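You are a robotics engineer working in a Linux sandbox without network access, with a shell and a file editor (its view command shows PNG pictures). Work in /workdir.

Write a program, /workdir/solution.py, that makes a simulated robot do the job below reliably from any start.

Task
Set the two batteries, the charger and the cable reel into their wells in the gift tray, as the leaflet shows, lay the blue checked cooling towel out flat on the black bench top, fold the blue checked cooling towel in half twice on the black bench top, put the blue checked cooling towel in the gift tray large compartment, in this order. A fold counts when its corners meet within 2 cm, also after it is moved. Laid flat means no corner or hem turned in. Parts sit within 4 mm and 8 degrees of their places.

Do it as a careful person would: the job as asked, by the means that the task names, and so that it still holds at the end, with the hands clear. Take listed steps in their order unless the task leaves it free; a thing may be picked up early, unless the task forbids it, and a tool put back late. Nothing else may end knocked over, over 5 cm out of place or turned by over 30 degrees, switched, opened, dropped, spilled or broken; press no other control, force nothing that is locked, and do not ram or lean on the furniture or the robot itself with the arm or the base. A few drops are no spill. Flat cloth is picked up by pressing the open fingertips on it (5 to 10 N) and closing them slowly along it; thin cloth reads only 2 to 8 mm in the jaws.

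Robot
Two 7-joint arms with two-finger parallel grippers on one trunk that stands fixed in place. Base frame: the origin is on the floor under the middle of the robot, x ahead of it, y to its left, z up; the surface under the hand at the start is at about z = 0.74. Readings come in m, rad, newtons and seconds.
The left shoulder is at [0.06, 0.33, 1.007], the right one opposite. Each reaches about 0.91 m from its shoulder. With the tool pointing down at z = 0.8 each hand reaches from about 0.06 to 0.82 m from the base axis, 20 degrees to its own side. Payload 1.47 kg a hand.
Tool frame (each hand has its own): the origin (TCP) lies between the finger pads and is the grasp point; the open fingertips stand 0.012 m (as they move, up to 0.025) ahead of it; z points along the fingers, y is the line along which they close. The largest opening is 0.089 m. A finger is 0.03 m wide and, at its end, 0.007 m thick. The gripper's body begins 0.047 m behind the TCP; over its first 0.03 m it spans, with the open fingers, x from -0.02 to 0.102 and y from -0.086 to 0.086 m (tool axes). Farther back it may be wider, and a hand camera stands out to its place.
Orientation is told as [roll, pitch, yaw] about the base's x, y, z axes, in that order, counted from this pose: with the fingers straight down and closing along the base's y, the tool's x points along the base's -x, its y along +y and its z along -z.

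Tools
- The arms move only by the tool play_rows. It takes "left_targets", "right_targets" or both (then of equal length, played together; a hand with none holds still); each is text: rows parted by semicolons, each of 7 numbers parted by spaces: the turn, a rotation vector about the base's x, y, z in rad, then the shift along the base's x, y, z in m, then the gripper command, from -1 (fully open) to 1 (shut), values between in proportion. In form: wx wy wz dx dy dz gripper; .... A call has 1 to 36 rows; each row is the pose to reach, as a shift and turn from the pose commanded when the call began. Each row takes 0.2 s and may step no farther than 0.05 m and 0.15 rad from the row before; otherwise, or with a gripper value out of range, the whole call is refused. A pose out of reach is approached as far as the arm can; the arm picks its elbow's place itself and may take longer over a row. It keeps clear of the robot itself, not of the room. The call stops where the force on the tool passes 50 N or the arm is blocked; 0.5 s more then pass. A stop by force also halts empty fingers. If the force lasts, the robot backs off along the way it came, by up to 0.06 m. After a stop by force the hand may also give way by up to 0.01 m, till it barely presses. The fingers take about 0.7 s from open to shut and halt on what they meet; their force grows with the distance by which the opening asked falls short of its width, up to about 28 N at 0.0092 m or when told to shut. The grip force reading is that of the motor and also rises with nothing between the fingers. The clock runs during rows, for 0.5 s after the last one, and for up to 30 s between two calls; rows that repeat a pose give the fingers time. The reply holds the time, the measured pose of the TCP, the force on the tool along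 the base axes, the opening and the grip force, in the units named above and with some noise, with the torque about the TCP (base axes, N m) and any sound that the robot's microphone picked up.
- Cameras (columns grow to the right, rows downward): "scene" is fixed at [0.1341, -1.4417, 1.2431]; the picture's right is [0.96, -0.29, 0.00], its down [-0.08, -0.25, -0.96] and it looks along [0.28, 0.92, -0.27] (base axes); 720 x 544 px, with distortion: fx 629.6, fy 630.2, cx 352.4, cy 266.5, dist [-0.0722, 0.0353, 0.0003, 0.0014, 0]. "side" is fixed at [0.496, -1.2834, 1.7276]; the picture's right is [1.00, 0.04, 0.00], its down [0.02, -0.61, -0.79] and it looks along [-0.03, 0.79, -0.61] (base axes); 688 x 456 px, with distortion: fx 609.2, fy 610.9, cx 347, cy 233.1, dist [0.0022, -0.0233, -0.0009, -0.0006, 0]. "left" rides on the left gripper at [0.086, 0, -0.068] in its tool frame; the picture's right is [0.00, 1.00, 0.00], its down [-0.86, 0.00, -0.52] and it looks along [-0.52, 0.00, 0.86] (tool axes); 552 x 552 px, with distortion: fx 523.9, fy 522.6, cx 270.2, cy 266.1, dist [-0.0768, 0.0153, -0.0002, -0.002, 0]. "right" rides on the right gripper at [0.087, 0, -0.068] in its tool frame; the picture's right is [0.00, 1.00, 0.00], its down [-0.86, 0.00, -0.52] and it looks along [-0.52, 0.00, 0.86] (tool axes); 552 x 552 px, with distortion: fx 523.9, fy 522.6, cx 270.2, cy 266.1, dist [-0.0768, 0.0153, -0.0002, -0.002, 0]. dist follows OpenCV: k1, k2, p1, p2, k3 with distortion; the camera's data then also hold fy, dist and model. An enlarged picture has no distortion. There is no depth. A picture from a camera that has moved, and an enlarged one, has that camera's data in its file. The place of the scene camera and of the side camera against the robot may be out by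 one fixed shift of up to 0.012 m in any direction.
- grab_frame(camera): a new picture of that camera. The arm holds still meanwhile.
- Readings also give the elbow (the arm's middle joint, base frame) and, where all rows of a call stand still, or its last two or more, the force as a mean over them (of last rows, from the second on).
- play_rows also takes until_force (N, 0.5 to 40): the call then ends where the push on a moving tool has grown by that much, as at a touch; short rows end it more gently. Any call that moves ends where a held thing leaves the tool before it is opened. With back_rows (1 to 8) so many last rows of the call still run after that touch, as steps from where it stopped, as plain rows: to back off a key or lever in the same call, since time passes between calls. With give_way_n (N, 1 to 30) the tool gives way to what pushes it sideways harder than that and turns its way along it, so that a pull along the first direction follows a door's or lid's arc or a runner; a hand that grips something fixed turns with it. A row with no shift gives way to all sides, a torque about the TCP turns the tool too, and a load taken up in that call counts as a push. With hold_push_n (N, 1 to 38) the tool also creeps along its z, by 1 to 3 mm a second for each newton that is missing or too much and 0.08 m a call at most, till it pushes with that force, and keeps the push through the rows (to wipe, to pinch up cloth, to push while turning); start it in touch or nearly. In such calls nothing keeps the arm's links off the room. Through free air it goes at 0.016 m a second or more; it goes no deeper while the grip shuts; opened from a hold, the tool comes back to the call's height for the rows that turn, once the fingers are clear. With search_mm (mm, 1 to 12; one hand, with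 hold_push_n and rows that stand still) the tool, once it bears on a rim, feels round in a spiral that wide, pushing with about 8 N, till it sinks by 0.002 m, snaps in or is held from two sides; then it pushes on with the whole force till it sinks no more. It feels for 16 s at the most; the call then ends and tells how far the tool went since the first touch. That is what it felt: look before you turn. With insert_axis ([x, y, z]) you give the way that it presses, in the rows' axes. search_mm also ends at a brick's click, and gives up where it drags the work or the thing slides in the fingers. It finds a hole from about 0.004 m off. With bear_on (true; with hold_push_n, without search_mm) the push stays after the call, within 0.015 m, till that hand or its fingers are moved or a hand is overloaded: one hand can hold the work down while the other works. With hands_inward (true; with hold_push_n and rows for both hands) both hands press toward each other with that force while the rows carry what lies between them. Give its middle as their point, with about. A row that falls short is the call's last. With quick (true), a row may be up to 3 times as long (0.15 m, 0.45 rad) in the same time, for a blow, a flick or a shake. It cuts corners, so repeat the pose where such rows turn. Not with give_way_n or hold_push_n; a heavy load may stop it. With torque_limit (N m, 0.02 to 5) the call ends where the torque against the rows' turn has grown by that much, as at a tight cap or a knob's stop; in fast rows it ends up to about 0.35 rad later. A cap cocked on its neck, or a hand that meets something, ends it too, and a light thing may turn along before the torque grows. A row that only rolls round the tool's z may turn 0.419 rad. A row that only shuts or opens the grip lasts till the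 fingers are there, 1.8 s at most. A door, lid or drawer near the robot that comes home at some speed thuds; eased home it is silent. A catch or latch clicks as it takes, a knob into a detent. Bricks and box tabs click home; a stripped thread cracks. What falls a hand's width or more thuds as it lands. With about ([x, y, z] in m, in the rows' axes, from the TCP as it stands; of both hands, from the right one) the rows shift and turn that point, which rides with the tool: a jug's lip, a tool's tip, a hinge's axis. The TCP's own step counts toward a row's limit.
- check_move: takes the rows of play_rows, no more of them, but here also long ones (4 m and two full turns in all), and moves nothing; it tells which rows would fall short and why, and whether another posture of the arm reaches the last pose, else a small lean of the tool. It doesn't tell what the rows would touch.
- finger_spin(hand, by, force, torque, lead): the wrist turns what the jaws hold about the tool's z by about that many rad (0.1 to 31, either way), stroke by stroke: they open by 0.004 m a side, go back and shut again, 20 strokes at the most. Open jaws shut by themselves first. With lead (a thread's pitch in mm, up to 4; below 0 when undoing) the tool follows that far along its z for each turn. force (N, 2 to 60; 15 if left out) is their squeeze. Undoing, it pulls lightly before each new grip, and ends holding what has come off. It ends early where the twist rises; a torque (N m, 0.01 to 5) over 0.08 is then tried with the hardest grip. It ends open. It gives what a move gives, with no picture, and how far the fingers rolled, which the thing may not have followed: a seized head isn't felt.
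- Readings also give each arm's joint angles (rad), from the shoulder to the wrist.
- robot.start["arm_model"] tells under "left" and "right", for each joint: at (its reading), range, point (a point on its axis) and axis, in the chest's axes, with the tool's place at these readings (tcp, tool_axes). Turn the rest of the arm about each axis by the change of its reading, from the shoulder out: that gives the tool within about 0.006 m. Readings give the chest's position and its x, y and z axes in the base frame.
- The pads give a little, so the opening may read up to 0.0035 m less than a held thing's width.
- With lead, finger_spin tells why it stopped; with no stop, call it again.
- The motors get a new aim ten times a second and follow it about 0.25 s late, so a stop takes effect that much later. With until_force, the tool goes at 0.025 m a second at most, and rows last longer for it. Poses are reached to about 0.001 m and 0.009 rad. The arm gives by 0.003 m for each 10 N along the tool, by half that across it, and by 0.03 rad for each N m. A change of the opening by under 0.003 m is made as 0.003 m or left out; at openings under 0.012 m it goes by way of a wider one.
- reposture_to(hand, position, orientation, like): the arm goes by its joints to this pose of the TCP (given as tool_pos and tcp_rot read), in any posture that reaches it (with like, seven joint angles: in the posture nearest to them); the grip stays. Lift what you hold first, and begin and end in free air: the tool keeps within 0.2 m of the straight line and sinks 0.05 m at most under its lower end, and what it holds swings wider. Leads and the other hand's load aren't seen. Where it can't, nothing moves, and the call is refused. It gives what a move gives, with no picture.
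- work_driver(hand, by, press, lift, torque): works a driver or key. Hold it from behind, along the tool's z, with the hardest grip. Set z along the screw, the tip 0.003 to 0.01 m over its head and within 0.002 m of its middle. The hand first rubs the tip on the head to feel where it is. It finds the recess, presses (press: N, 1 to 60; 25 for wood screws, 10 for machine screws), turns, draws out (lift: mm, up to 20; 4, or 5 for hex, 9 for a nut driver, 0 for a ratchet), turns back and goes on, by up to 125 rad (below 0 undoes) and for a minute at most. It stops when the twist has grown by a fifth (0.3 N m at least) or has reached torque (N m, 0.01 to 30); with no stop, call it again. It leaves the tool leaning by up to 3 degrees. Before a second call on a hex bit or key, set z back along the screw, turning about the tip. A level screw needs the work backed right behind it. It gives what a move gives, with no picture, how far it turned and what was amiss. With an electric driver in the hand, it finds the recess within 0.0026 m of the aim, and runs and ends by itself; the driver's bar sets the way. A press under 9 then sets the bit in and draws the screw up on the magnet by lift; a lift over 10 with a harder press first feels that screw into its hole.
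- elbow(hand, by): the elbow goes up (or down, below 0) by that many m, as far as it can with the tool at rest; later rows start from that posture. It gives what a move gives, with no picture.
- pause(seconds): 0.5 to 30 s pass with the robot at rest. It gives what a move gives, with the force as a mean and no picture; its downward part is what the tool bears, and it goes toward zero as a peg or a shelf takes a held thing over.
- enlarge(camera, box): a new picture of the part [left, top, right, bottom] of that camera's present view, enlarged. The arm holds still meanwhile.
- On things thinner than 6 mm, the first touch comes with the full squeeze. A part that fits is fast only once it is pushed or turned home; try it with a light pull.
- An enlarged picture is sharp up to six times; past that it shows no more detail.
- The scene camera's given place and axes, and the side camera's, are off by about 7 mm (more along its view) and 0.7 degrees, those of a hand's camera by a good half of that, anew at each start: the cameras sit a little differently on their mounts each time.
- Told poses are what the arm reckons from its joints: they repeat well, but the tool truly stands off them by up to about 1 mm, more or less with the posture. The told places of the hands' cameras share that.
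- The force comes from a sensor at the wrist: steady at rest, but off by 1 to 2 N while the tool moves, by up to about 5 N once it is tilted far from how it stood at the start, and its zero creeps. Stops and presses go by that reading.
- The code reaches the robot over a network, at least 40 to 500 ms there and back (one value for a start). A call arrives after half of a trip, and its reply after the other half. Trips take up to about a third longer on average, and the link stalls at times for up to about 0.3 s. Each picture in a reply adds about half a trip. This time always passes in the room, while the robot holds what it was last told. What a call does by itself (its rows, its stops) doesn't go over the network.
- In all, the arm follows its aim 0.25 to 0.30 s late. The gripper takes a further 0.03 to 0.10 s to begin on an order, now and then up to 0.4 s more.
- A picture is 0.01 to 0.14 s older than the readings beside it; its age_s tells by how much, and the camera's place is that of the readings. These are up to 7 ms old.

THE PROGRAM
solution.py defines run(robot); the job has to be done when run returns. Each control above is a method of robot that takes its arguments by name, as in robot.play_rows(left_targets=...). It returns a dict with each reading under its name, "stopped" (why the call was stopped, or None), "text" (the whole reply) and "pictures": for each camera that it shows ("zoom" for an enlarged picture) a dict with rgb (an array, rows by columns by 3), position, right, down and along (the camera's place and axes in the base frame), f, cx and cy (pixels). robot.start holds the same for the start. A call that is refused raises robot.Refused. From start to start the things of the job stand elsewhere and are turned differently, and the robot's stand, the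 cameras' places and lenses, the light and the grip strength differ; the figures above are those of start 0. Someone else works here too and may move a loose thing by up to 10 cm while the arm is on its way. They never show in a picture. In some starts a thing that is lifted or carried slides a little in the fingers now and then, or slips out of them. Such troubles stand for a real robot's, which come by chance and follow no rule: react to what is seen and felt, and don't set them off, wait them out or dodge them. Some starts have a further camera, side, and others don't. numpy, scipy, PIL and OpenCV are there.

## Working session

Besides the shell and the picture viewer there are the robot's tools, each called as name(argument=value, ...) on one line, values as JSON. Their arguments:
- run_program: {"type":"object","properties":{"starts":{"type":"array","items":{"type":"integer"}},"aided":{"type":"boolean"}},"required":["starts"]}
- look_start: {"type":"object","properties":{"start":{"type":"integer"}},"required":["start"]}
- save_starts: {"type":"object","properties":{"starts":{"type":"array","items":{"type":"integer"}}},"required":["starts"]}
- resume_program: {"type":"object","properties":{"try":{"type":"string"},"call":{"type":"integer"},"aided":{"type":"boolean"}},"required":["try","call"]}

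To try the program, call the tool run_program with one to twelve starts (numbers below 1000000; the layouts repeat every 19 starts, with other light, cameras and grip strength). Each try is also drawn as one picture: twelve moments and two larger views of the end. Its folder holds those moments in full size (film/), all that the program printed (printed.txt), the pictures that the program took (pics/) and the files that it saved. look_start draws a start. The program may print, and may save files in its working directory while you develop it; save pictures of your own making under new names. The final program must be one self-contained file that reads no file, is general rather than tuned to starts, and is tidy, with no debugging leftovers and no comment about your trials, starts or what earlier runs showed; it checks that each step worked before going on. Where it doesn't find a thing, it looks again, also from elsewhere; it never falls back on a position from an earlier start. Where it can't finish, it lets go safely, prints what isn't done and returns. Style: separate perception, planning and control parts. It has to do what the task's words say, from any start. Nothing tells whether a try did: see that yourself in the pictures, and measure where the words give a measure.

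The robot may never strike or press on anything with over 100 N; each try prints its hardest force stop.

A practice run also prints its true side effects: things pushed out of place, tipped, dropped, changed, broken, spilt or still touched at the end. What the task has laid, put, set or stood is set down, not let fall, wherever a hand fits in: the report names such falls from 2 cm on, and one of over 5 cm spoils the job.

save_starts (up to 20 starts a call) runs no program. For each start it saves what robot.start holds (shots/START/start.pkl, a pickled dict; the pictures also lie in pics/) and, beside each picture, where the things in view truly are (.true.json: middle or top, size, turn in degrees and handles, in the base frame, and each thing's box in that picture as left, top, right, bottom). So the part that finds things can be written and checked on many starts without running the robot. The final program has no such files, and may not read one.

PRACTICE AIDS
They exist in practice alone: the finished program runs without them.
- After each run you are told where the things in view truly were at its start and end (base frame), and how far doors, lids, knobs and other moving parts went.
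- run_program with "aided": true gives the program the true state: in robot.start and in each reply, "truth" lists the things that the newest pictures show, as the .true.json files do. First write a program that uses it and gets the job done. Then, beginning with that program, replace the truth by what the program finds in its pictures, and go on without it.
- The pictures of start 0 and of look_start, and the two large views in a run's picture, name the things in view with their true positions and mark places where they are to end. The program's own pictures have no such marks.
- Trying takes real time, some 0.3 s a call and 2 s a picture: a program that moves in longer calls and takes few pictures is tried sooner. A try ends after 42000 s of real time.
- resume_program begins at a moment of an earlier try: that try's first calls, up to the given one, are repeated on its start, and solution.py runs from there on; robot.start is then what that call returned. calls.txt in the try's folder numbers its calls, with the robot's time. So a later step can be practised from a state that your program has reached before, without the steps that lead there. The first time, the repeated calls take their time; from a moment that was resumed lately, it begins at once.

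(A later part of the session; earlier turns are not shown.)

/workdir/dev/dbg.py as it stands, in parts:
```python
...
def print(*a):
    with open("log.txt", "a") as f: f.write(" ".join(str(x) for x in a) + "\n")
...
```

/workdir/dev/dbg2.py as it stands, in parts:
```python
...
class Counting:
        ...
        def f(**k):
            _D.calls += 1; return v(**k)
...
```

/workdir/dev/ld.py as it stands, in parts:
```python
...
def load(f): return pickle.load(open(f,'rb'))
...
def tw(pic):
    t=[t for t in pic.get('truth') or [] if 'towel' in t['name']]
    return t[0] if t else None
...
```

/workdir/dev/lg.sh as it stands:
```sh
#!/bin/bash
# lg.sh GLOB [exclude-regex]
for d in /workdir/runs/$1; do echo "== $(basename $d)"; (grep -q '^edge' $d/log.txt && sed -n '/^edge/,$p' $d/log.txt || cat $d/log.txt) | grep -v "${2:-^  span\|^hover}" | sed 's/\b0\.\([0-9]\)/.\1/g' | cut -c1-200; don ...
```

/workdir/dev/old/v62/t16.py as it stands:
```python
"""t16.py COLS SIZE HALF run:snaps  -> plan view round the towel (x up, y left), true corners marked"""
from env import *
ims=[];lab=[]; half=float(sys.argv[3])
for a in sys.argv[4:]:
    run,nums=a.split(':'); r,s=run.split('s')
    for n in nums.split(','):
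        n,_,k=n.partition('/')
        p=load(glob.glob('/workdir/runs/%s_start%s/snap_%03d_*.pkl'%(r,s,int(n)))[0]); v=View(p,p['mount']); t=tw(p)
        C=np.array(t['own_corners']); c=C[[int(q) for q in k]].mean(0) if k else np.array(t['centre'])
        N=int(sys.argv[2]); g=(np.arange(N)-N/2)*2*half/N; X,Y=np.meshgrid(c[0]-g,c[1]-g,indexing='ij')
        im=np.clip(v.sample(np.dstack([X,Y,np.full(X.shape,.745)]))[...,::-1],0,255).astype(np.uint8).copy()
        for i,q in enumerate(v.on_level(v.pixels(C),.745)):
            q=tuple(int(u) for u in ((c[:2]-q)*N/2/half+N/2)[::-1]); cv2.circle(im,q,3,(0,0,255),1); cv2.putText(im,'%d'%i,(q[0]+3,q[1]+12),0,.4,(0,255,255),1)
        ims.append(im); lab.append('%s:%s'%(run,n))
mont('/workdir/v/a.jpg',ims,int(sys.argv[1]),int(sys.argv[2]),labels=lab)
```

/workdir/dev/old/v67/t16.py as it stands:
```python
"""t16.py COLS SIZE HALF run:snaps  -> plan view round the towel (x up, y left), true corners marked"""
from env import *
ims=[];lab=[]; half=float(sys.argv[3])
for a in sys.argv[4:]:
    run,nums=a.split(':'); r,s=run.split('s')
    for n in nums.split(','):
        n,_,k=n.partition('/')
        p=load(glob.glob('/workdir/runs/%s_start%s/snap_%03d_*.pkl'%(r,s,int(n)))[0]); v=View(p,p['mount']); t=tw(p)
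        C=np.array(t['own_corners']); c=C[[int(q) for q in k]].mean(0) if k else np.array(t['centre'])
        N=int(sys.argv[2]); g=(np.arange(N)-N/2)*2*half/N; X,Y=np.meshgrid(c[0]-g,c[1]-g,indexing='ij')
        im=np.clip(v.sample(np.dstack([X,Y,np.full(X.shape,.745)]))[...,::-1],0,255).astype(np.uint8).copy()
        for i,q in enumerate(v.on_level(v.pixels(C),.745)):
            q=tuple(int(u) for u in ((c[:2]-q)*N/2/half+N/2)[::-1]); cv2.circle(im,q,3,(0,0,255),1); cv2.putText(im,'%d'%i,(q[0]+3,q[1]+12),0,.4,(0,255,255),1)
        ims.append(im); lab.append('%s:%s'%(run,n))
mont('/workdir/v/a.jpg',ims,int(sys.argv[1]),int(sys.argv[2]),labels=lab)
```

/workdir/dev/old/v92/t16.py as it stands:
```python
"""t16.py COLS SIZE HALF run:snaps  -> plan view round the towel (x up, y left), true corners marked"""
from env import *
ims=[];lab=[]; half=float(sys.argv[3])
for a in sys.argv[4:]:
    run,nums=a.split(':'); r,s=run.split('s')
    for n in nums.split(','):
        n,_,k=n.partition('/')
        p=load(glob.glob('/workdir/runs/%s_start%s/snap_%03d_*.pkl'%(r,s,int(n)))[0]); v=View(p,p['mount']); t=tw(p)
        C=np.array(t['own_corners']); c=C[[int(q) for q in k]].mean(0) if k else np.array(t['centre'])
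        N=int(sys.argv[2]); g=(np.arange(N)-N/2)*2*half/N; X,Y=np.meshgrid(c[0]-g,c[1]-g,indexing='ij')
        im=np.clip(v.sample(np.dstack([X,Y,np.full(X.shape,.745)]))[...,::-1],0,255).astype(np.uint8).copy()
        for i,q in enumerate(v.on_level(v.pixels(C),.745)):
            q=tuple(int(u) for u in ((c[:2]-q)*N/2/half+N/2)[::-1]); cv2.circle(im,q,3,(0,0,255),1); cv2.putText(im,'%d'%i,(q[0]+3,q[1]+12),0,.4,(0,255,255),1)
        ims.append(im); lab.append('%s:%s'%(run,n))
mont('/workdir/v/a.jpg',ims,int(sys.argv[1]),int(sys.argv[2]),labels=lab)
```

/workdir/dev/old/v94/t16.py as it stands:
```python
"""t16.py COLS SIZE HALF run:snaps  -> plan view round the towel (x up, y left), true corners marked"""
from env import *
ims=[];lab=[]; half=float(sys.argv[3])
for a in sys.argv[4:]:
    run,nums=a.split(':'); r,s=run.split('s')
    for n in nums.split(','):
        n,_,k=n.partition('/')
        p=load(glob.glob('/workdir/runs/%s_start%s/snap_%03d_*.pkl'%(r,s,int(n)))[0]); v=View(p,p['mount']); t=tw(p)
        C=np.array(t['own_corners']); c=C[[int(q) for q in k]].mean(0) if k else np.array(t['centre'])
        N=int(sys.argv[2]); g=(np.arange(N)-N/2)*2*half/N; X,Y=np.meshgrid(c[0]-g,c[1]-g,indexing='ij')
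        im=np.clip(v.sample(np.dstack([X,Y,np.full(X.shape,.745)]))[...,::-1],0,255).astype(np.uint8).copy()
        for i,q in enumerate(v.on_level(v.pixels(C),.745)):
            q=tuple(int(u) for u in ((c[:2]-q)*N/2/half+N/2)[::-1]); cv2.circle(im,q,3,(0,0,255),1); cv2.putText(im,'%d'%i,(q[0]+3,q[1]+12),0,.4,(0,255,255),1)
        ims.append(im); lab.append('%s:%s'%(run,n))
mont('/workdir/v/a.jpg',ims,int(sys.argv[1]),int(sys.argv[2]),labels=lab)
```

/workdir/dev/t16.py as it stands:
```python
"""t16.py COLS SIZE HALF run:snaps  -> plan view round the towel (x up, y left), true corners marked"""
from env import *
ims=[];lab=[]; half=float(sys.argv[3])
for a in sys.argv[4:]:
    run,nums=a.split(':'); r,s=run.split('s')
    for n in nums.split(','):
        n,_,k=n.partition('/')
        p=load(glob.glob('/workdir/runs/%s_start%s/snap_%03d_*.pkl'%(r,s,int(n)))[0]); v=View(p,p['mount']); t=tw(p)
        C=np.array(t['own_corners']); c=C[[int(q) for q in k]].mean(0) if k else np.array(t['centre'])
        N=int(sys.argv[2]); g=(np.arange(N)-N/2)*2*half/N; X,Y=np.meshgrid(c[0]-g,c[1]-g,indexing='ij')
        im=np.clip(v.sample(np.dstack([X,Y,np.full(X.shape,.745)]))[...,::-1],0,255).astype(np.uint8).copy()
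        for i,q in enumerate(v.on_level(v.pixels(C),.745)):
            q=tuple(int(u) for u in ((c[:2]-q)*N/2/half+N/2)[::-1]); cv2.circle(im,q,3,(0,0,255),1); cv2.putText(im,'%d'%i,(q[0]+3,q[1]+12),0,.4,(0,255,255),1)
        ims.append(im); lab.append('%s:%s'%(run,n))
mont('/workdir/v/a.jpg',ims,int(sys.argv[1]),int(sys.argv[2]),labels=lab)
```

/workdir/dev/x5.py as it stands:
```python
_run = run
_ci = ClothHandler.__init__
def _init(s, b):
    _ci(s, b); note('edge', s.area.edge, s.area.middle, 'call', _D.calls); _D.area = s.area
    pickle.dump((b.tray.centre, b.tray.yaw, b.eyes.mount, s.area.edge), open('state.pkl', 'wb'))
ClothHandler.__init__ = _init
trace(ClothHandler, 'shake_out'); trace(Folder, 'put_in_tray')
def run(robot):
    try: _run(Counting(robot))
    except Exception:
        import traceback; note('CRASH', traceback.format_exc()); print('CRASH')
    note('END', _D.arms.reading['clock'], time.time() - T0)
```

```bash
cd /workdir/dev; python3 t16.py 6 260 .05 095s72:46/3 095s72:48/3 095s72:51/3 095s72:53/3 095s72:56/3 095s72:58/3 095s72:63/3 095s72:68/3 095s72:81/3 095s72:86/3 095s70:45/1 095s70:47/1 095s70:52/1 095s70:57/1 095s70:62/1 095s73:62/3 095s73:64/3 095s74:48/3; cp ../v/a.jpg ../v/b.jpg; ./lg.sh '095_start72' 'touch' | sed -n 1,45p | cut -c1-220
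```

```text
== 095_start72
edge .264 .233 call 147
== lap 0
survey 38 call 155 .209 None [[.575,.507,.741],[.51,.469,.741],[.724,.414,.741],[.727,.478,.745]] .210 
first True
hover left 39 [.575 .519] [-7.811 -.715] .000 1.071
pinched 10.000
< trail snap 40 t 358 real 433 None
second 40 ((.678 .264)) [[.436,.493,.769],[.378,.239,.748],[.604,.078,.748],[.47,.208,.741]] .470 
hover right 41 [.586 .077] [0. 0.] .000 .000
pinched 2.000
  span .377 .050
  span .385 .310
  span .393 .680
  span .401 .180
  span .409 .390
  span .417 .460
  span .425 .570
  span .433 .880
  span .441 1.820
< lay_triangle snap 42 t 416 real 717 True
second 42 ((1.306 .266) (.918 .451)) [[.54,.429,.765],[.343,.277,.751],[.563,-.022,.764],[.419,.15,.741]] .590 
survey 43 call 219 .589 None [[.563,.458,.741],[.343,.277,.751],[.562,-.023,.764],[.419,.15,.741]] .600 
hover left 44 [.336 .28 ] [ .793 -1.846] 5.714 1.290
hover right 45 [ .562 -.033] [7.144 6.437] 3.030 .491
pinched 2.000
pinched 2.700
  span .325 -.630
  span .333 -.020
  span .341 .150
  span .349 .850
  span .357 2.660
< lay_out snap 46 t 524 real 1112 True
survey 46 call 258 .987 ([293. 395. 296. 387.] 10 (21 7 9 0)) [[.299,.416,.752],[.582,.415,.753],[.603,.035,.741],[.347,.058,.741]] .980 
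  press (2.794 [.4  .06 2.18])
  slid (2.268 [1.7 1.1 4.9])
  press (3.092 [-.48 -.56  2.82])
  slid (3.072 [-1.3  1.4  4.3])
  press (2.689 [-.89 -.37  2.18])
  slid (3.072 [-1.5 -.2  3.4])
survey 47 call 287 .990 ([294. 395. 296. 388.] 11 (21 7 3 1)) [[.299,.416,.752],[.587,.422,.744],[.605,.035,.741],[.349,.059,.741]] .980 
  press (2.997 [.66 .06 2.32])
  slid (2.770 [1.9 1.3 3.2])
survey 48 call 300 .991 ([294. 394. 296. 389.] 11 (22 7 3 0)) [[.299,.416,.752],[.587,.422,.744],[.605,.035,.741],[.348,.059,.741]] .980 
hover left 49 [.296 .418] [-1.325 -2.121] 2.885 1.255
```

View /workdir/v/b.jpg

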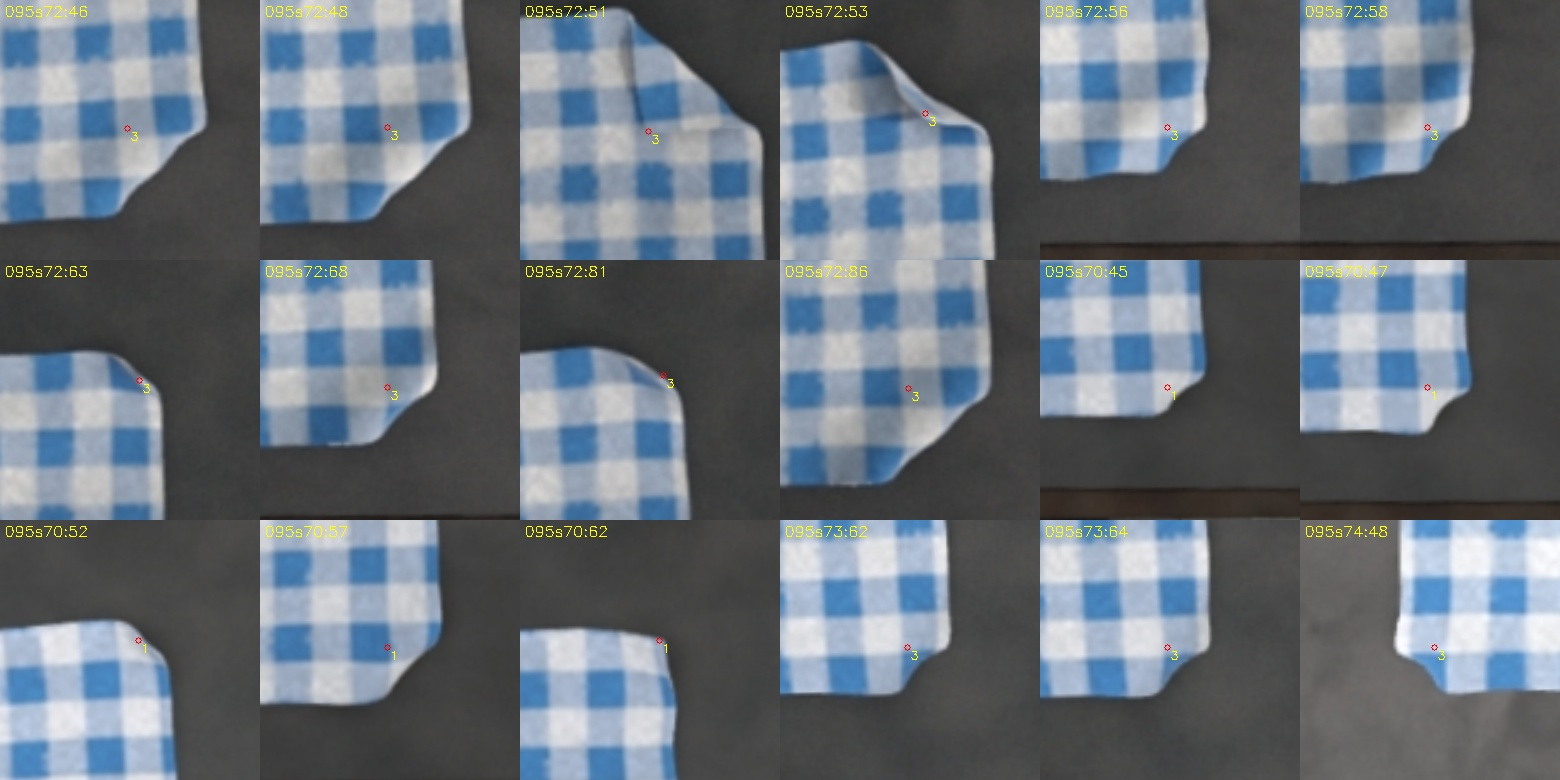

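```bash
cd /workdir/dev; cat > t34.py <<'EOF'
"""fold 2 and tow: corners at every snap (NR FR FL NL), mm relative to first"""
from ld import *
import re
for d in sorted(sum((glob.glob('/workdir/runs/%s/'%g) for g in sys.argv[1:]),[])):
    L=open(d+'log.txt').read().split('\n'); last=None
    get=lambda n: tw(load(glob.glob(d+'snap_%03d_*.pkl'%n)[0]))
    for i,l in enumerate(L):
        m=re.match(r'survey (\d+)',l)
        if m: last=int(m[1])
        if l.startswith('== fold_length'):
            C=np.array(get(last)['own_corners']); o=np.argsort(C[:,0]); n=sorted(o[:2],key=lambda k:C[k,1]); f=sorted(o[2:],key=lambda k:C[k,1]); order=[n[0],f[0],f[1],n[1]]
        if l.startswith('== fold_across'):
            C0=np.array(get(last)['own_corners'])[order]; out=[]
            nxt=next(int(x.split()[1]) for x in L[i:] if x.startswith('survey'))
            for n in range(last+2,nxt+1):
                t=get(n)
                if not t: continue
                C=np.array(t['own_corners'])[order]; out.append(' '.join('%3d%4d'%tuple(np.round((C[k]-C0[k])[:2]*1000)) for k in (0,1)))
            pin=[x.split()[1] for x in L[i:i+25] if x.startswith('pinched')][:len(out)-1]
            tch=[x for x in L[i:i+12] if 'touch' in x][-1:]
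            print(d.split('/')[-2][:3],d.split('start')[-1][:-1],'half FR-NR %3d%4d FL-NL %3d%4d'%(*np.round((C0[1]-C0[0])[:2]*1000),*np.round((C0[2]-C0[3])[:2]*1000)),'| NR,FR moved:',' / '.join(out),pin,tch)
EOF
python3 t34.py '094_*' '095_*' '092_*'; for f in ../runs/09[245]_start*/log.txt; do grep -A12 '== tow' $f | grep '^hover\|touch\|^pinched\|^packed\|== tow' | sed 's/packed [0-9]* .*) [-0-9.]*) / /' | tr '\n' ' ' | sed "s#^#$(echo $f | cut -c9-19) #" | cut -c1-330; echo; done | grep tow
```

```text
092 31 half FR-NR  -1  -4 FL-NL   2   1 | NR,FR moved:   0   1  -1   1 /   0   0  -1   0 ['8.800'] ['  touch (2.000 0.985 9.310 0.360)']
092 32 half FR-NR  11   8 FL-NL  -9   0 | NR,FR moved:   1   4  -1  13 /   1   4  -1  13 /   1   4  -1  11 ['3.600', '3.600'] ['  touch (2.300 0.788 7.980 11.314)']
092 36 half FR-NR   0   5 FL-NL -21  -4 | NR,FR moved:   0   0   0   1 /   0   0  -1   0 ['6.000'] ['  touch (2.000 0.786 10.860 4.642)']
094 50 half FR-NR   0  -1 FL-NL  13   0 | NR,FR moved:   1   0   2   1 /   0   0   1   0 ['9.100'] ['  touch (2.000 0.985 9.880 -9.936)']
094 51 half FR-NR   1   5 FL-NL  -2  -2 | NR,FR moved:   0   0  -1   3 /   0   0  -1   3 ['3.700'] ['  touch (2.000 0.883 12.600 8.191)']
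094 54 half FR-NR  -3   3 FL-NL   2   3 | NR,FR moved:   0   0   1   1 /   0  -1   0   0 ['3.900'] ['  touch (2.000 1.184 8.990 -6.427)']
094 55 half FR-NR   0   0 FL-NL  -8   0 | NR,FR moved:   0   4  -3  10 /   0   4  -4  10 ['6.800'] ['  touch (2.000 0.685 10.590 -1.794)']
094 56 half FR-NR   0   4 FL-NL   2  -2 | NR,FR moved:   0   1   0   2 /   0   1   0   2 ['8.800'] ['  touch (0.000 3.412 6.590 -3.485)']
094 56 half FR-NR   1   4 FL-NL   2  -1 | NR,FR moved:   0   0   0   3 /   0   0   0   3 ['3.600'] ['  touch (2.000 0.685 8.700 -13.693)']
094 57 half FR-NR -15  -2 FL-NL -15  -1 | NR,FR moved:   0   0  -5   4 /  -1  -1  -5   4 ['6.800'] ['  touch (2.000 0.785 9.490 0.674)']
094 58 half FR-NR  -3   3 FL-NL   0  -2 | NR,FR moved:   0   1  -1   1 /   0   1  -1   1 ['7.200'] ['  touch (2.000 1.085 9.720 -9.915)']
094 60 half FR-NR  -4   1 FL-NL  -9  -3 | NR,FR moved:   0   1  -2   3 /   0   1  -2   3 ['6.800'] ['  touch (2.000 0.986 10.250 1.249)']
094 61 half FR-NR  -3   3 FL-NL  -3  -5 | NR,FR moved:   0   4  -1  11 /   0   4  -1  10 ['4.700'] ['  touch (2.000 1.686 1.120 -17.767)']
095 67 half FR-NR   3   2 FL-NL  -7  -5 | NR,FR moved:  -1   2  -2   3 /  -1   1  -2   3 ['6.400'] ['  touch 2.000 0.983 10.860 9.183']
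095 68 half FR-NR   4   3 FL-NL   5   0 | NR,FR moved:   0   0  -2   5 /  -1   0  -2   5 ['3.700'] ['  touch 2.000 0.986 9.820 3.494']
095 69 half FR-NR  -3  -6 FL-NL   6  -2 | NR,FR moved:  -1   2  -4   8 /  -1   1  -4   8 ['3.600'] ['  touch 5.000 4.473 8.320 34.352']
095 70 half FR-NR  -1  -1 FL-NL   2  -3 | NR,FR moved:   0   2   0   3 /   0   2   0   3 ['5.100'] ['  touch 5.000 2.533 8.440 11.960']
095 71 half FR-NR   7  11 FL-NL   1   0 | NR,FR moved:   1   1  -3   5 /   1   3  -3  10 /   1   3  -3   9 ['4.400', '3.700'] ['  touch 2.300 1.188 9.630 -1.526']
095 73 half FR-NR   3   3 FL-NL   2  -1 | NR,FR moved:   0   2  -1   2 /   0   2  -1   1 ['6.400'] ['  touch 2.000 1.086 10.280 -1.002']
095 74 half FR-NR  -3   8 FL-NL  -1   3 | NR,FR moved:   0   0  -3   4 /   1   0  -4   4 ['4.000'] ['  touch 2.000 1.083 9.640 9.991']
095 75 half FR-NR  -2   1 FL-NL   4  -2 | NR,FR moved:   0   1  -3   4 /   0   1  -3   3 ['4.400'] ['  touch 2.000 1.383 9.720 -7.728']
095 76 half FR-NR   0  -1 FL-NL  -1  -3 | NR,FR moved:   0   0  -3   4 /   0   0  -3   4 ['3.200'] ['  touch 2.000 0.386 10.700 3.833']
095 77 half FR-NR   5  -1 FL-NL   7  -1 | NR,FR moved:   0   0   0   0 /  -1   0   0  -1 ['10.400'] ['  touch 2.000 1.886 8.800 -12.779']
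095 78 half FR-NR  -4   3 FL-NL   6   1 | NR,FR moved:   0   4  -7  10 /  -1   3  -7  10 ['4.100'] ['  touch 2.000 0.984 7.990 -12.730']
092_start31 == tow [0.492 0.189] 0.956 hover right 74 [0.492 0.189] [3.515 1.631] 1.525 1.256   touch (4.000 3.009 4.050 32.128)   touch (5.000 2.433 8.150 -3.559) pinched 8.000  -3,0,9 -3,1,7 2,-1,15 4,-1,13 SPREAD 10 
092_start32 == tow [0.441 0.205] 0.939 hover right 69 [0.441 0.205] [ 4.991 -5.342] 2.952 1.346   touch (4.000 2.221 5.730 13.572)   touch (4.329 2.121 9.490 6.530) pinched 3.200  -14,-4,8 -4,-7,14 5,6,4 12,5,7 SPREAD 27 
092_start36 == tow [0.423 0.25 ] 0.964 hover right 100 [0.423 0.25 ] [ 2.328 -3.532] 2.452 1.223   touch (4.000 2.510 5.170 38.064)   touch (5.000 2.230 8.850 -15.202) pinched 6.400  -2,4,6 1,-2,11 -1,0,4 3,0,6 SPREAD 8 
094_start50 == tow [0.491 0.191] 1.004 hover right 63 [0.491 0.191] [11.204 -7.994] 2.768 1.217   touch (4.000 2.106 5.500 12.165)   touch (4.258 2.307 8.830 -6.791) pinched 6.800  5,5,26 -10,-13,19 2,4,16 4,5,15 SPREAD 24 
094_start51 == tow [0.44  0.225] 0.956 hover right 61 [0.44  0.225] [ 2.385 -3.076] 2.101 1.392   touch (4.000 2.713 4.870 49.138)   touch (5.000 2.533 8.920 8.694) pinched 4.000  3,3,7 -3,5,4 2,-3,12 -3,-5,13 SPREAD 13 
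094_start54 == tow [0.422 0.156] 0.920 hover right 71 [0.422 0.156] [ 5.051 -2.164] 2.223 1.354   touch (4.000 2.417 5.270 43.358)   touch (5.000 2.640 9.230 3.605) pinched 6.000  2,2,12 0,2,10 1,-2,7 -2,-1,4 SPREAD 9 
094_start55 == tow [0.428 0.261] 0.940 hover right 80 [0.428 0.261] [ 3.011 -9.007] 0.000 1.268   touch (4.000 1.606 6.100 23.253)   touch (4.813 1.607 9.570 6.964) pinched 7.200  1,0,21 -3,-1,16 3,0,6 -1,2,4 SPREAD 17 
094_start56 == tow [0.497 0.03 ] 0.918 hover right 83 [0.497 0.03 ] [ 2.891 -4.694] 2.120 1.256   touch (4.000 2.020 4.980 30.759)   touch (5.000 1.926 8.570 2.643) pinched 4.800  -4,-5,12 2,-1,17 -1,4,4 3,1,14 SPREAD 14 
094_start57 == tow [0.42  0.207] 0.930 hover right 82 [0.42  0.207] [ 8.913 -6.917] 4.174 1.328   touch (4.000 2.415 5.430 24.709)   touch (4.885 2.426 9.340 1.045) pinched 6.500  1,4,4 -6,-10,4 4,5,15 2,2,14 SPREAD 20 
094_start58 == tow [0.544 0.138] 0.952 hover right 63 [0.544 0.138] [ 1.104 -6.035] 1.760 1.326   touch (4.000 1.915 5.440 23.619)   touch (4.831 2.028 8.720 -6.263) pinched 6.400  2,1,12 -2,-3,11 2,2,9 -2,1,4 SPREAD 9 
094_start60 == tow [0.44  0.224] 0.920 hover right 53 [0.44  0.224] [ 2.51  -5.878] 1.757 1.218   touch (4.000 2.121 5.380 21.407)   touch (4.720 2.028 9.130 15.704)   touch (5.187 1.937 9.110 3.955) pinched 7.100  1,-2,8 -3,-3,8 2,2,12 1,2,11 SPREAD 8 
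094_start61 == tow [0.445 0.231] 0.958 hover right 75 [0.445 0.231] [ 4.945 -6.487] 1.680 1.337   touch (4.000 2.015 4.960 0.093) pinched 5.100  1,1,4 7,1,5 -6,-2,8 -3,-2,16 SPREAD 15 
095_start67 == tow [0.435 0.243] 1.002 hover right 61 [0.435 0.243] [1.055 0.525] 2.724 1.354   touch 4.000 2.415 4.810 56.848   touch 5.000 2.140 8.870 3.916 pinched 6.100  4,-1,13 -4,-4,13 2,2,10 -1,4,10 SPREAD 9 
095_start68 == tow [0.492 0.189] 0.960 hover right 67 [0.492 0.189] [ 2.617 -3.583] 1.663 1.322   touch 4.000 2.215 5.110 35.936   touch 5.000 2.030 8.840 8.613 pinched 6.000  5,-1,10 0,3,4 0,0,16 -4,-1,16 SPREAD 13 
095_start69 == tow [0.507 0.213] 0.963 hover right 63 [0.507 0.213] [ 6.309 -4.566] 1.514 1.322   touch 4.000 4.475 4.420 45.313   touch 5.000 4.473 8.320 34.352   touch 6.100 4.673 8.130 30.447   touch 7.310 4.376 8.060 30.749   touch 8.641 4.475 8.290 31.984   touch 10.105 4.174 8.210 34.842   touch 11.716 4.179 8.220 34.805 p
095_start70 == tow [0.452 0.22 ] 0.944 hover right 73 [0.452 0.22 ] [ 4.259 -0.299] 2.425 1.352   touch 4.000 2.806 4.880 50.270   touch 5.000 2.533 8.440 11.960 pinched 5.900  -4,10,4 -2,8,6 2,-9,12 4,-9,20 SPREAD 26   touch 0.000 7.412 7.120 -2.797 pinched 2.400 
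095_start71 == tow [0.494 0.186] 0.961 hover right 65 [0.494 0.186] [ 6.311 -3.895] 1.561 1.277   touch 4.000 2.718 6.180 15.873   touch 4.444 2.715 9.630 7.444 pinched 6.900  3,5,4 15,3,6 -14,-6,9 -4,-3,16 SPREAD 31 
095_start73 == tow [0.433 0.158] 0.935 hover right 80 [0.433 0.158] [ 4.021 -1.048] 3.123 1.212   touch 4.000 1.820 5.160 27.588   touch 5.000 1.832 9.860 -2.314 pinched 6.000  -1,-13,10 3,-15,19 -3,15,9 0,13,10 SPREAD 32   touch 0.000 7.212 7.230 -0.334 pinched 2.300 
095_start74 == tow [0.428 0.246] 0.955 hover right 64 [0.428 0.246] [-0.308 -2.344] 0.699 1.284   touch 4.000 2.025 6.090 39.173   touch 5.000 2.130 10.270 15.697   touch 5.478 2.341 9.700 -2.271 pinched 6.700  6,3,7 -4,1,7 2,0,20 -4,-4,18 SPREAD 16 
095_start75 == tow [0.486 0.024] 0.960 hover right 53 [0.486 0.024] [5.296 1.235] 2.892 1.305   touch 4.000 1.913 5.210 49.396   touch 5.000 1.836 8.700 15.892   touch 5.489 1.845 9.270 3.318 pinched 6.800  2,4,5 -1,3,4 1,-3,14 -2,-5,12 SPREAD 12 
095_start77 == tow [0.548 0.132] 0.955 hover right 68 [0.548 0.132] [ 2.546 -1.463] 1.206 1.190   touch 4.000 2.413 5.720 7.627 pinched 12.000  -4,3,8 -2,8,4 7,3,13 -2,-13,12 SPREAD 22 
095_start78 == tow [0.536 0.118] 0.973 hover right 53 [0.536 0.118] [ 5.621 -5.257] 0.356 1.290   touch 4.000 1.806 6.150 19.982   touch 4.649 1.720 9.410 -4.018 pinched 4.900  11,6,15 2,1,14 -4,-2,14 -10,-5,15 SPREAD 24 
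```

```bash
cd /workdir; ls dev | head -100; wc -l dev/a_head.py dev/b_*.py dev/c_*.py dev/d_ctl.py dev/e_*.py dev/dbg2.py dev/x5.py; cat dev/mk.sh
```

```text
_st.py
a_head.py
b_cloth.py
b_see.py
b_tray.py
base0.py
c_cloth.py
c_ctl.py
c_plan.py
cz.py
d_ctl.py
dbg.py
dbg2.py
e1.py
e_cloth.py
e_parts.py
env.py
lay.py
ld.py
lg.sh
lint.py
mix.py
mk.sh
mkr.py
mont.py
mounts.pkl
old
pl.sh
raw.py
states.pkl
sub.py
sum.sh
t1.py
t10.py
t11.py
t12.py
t13.py
t14.py
t15.py
t16.py
t17.py
t18.py
t19.py
t2.py
t20.py
t21.py
t22.py
t23.py
t24.py
t25.py
t26.py
t27.py
t28.py
t29.py
t3.py
t30.py
t31.py
t32.py
t33.py
t34.py
t4.py
t5.py
t6.py
t7.py
t8.py
t9.py
x1.py
x10.py
x11.py
x12.py
x13.py
x14.py
x15.py
x16.py
x17.py
x18.py
x19.py
x2.py
x20.py
x21.py
x22.py
x23.py
x24.py
x3.py
x4.py
x5.py
x6.py
x7.py
x8.py
x9.py
xlib.py
   125 dev/a_head.py
   309 dev/b_cloth.py
   226 dev/b_see.py
   166 dev/b_tray.py
   267 dev/c_cloth.py
    81 dev/c_ctl.py
   132 dev/c_plan.py
   143 dev/d_ctl.py
   578 dev/e_cloth.py
   310 dev/e_parts.py
   121 dev/dbg2.py
    12 dev/x5.py
  2470 total
#!/bin/bash
cd /workdir/dev; cat a_head.py b_see.py b_tray.py $(ls b_cloth.py 2>/dev/null) c_plan.py $(ls c_cloth.py 2>/dev/null) d_ctl.py e_parts.py $(ls e_cloth.py 2>/dev/null) dbg2.py "$@" > ../solution.py; python3 -m py_compile ../solution.py
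```

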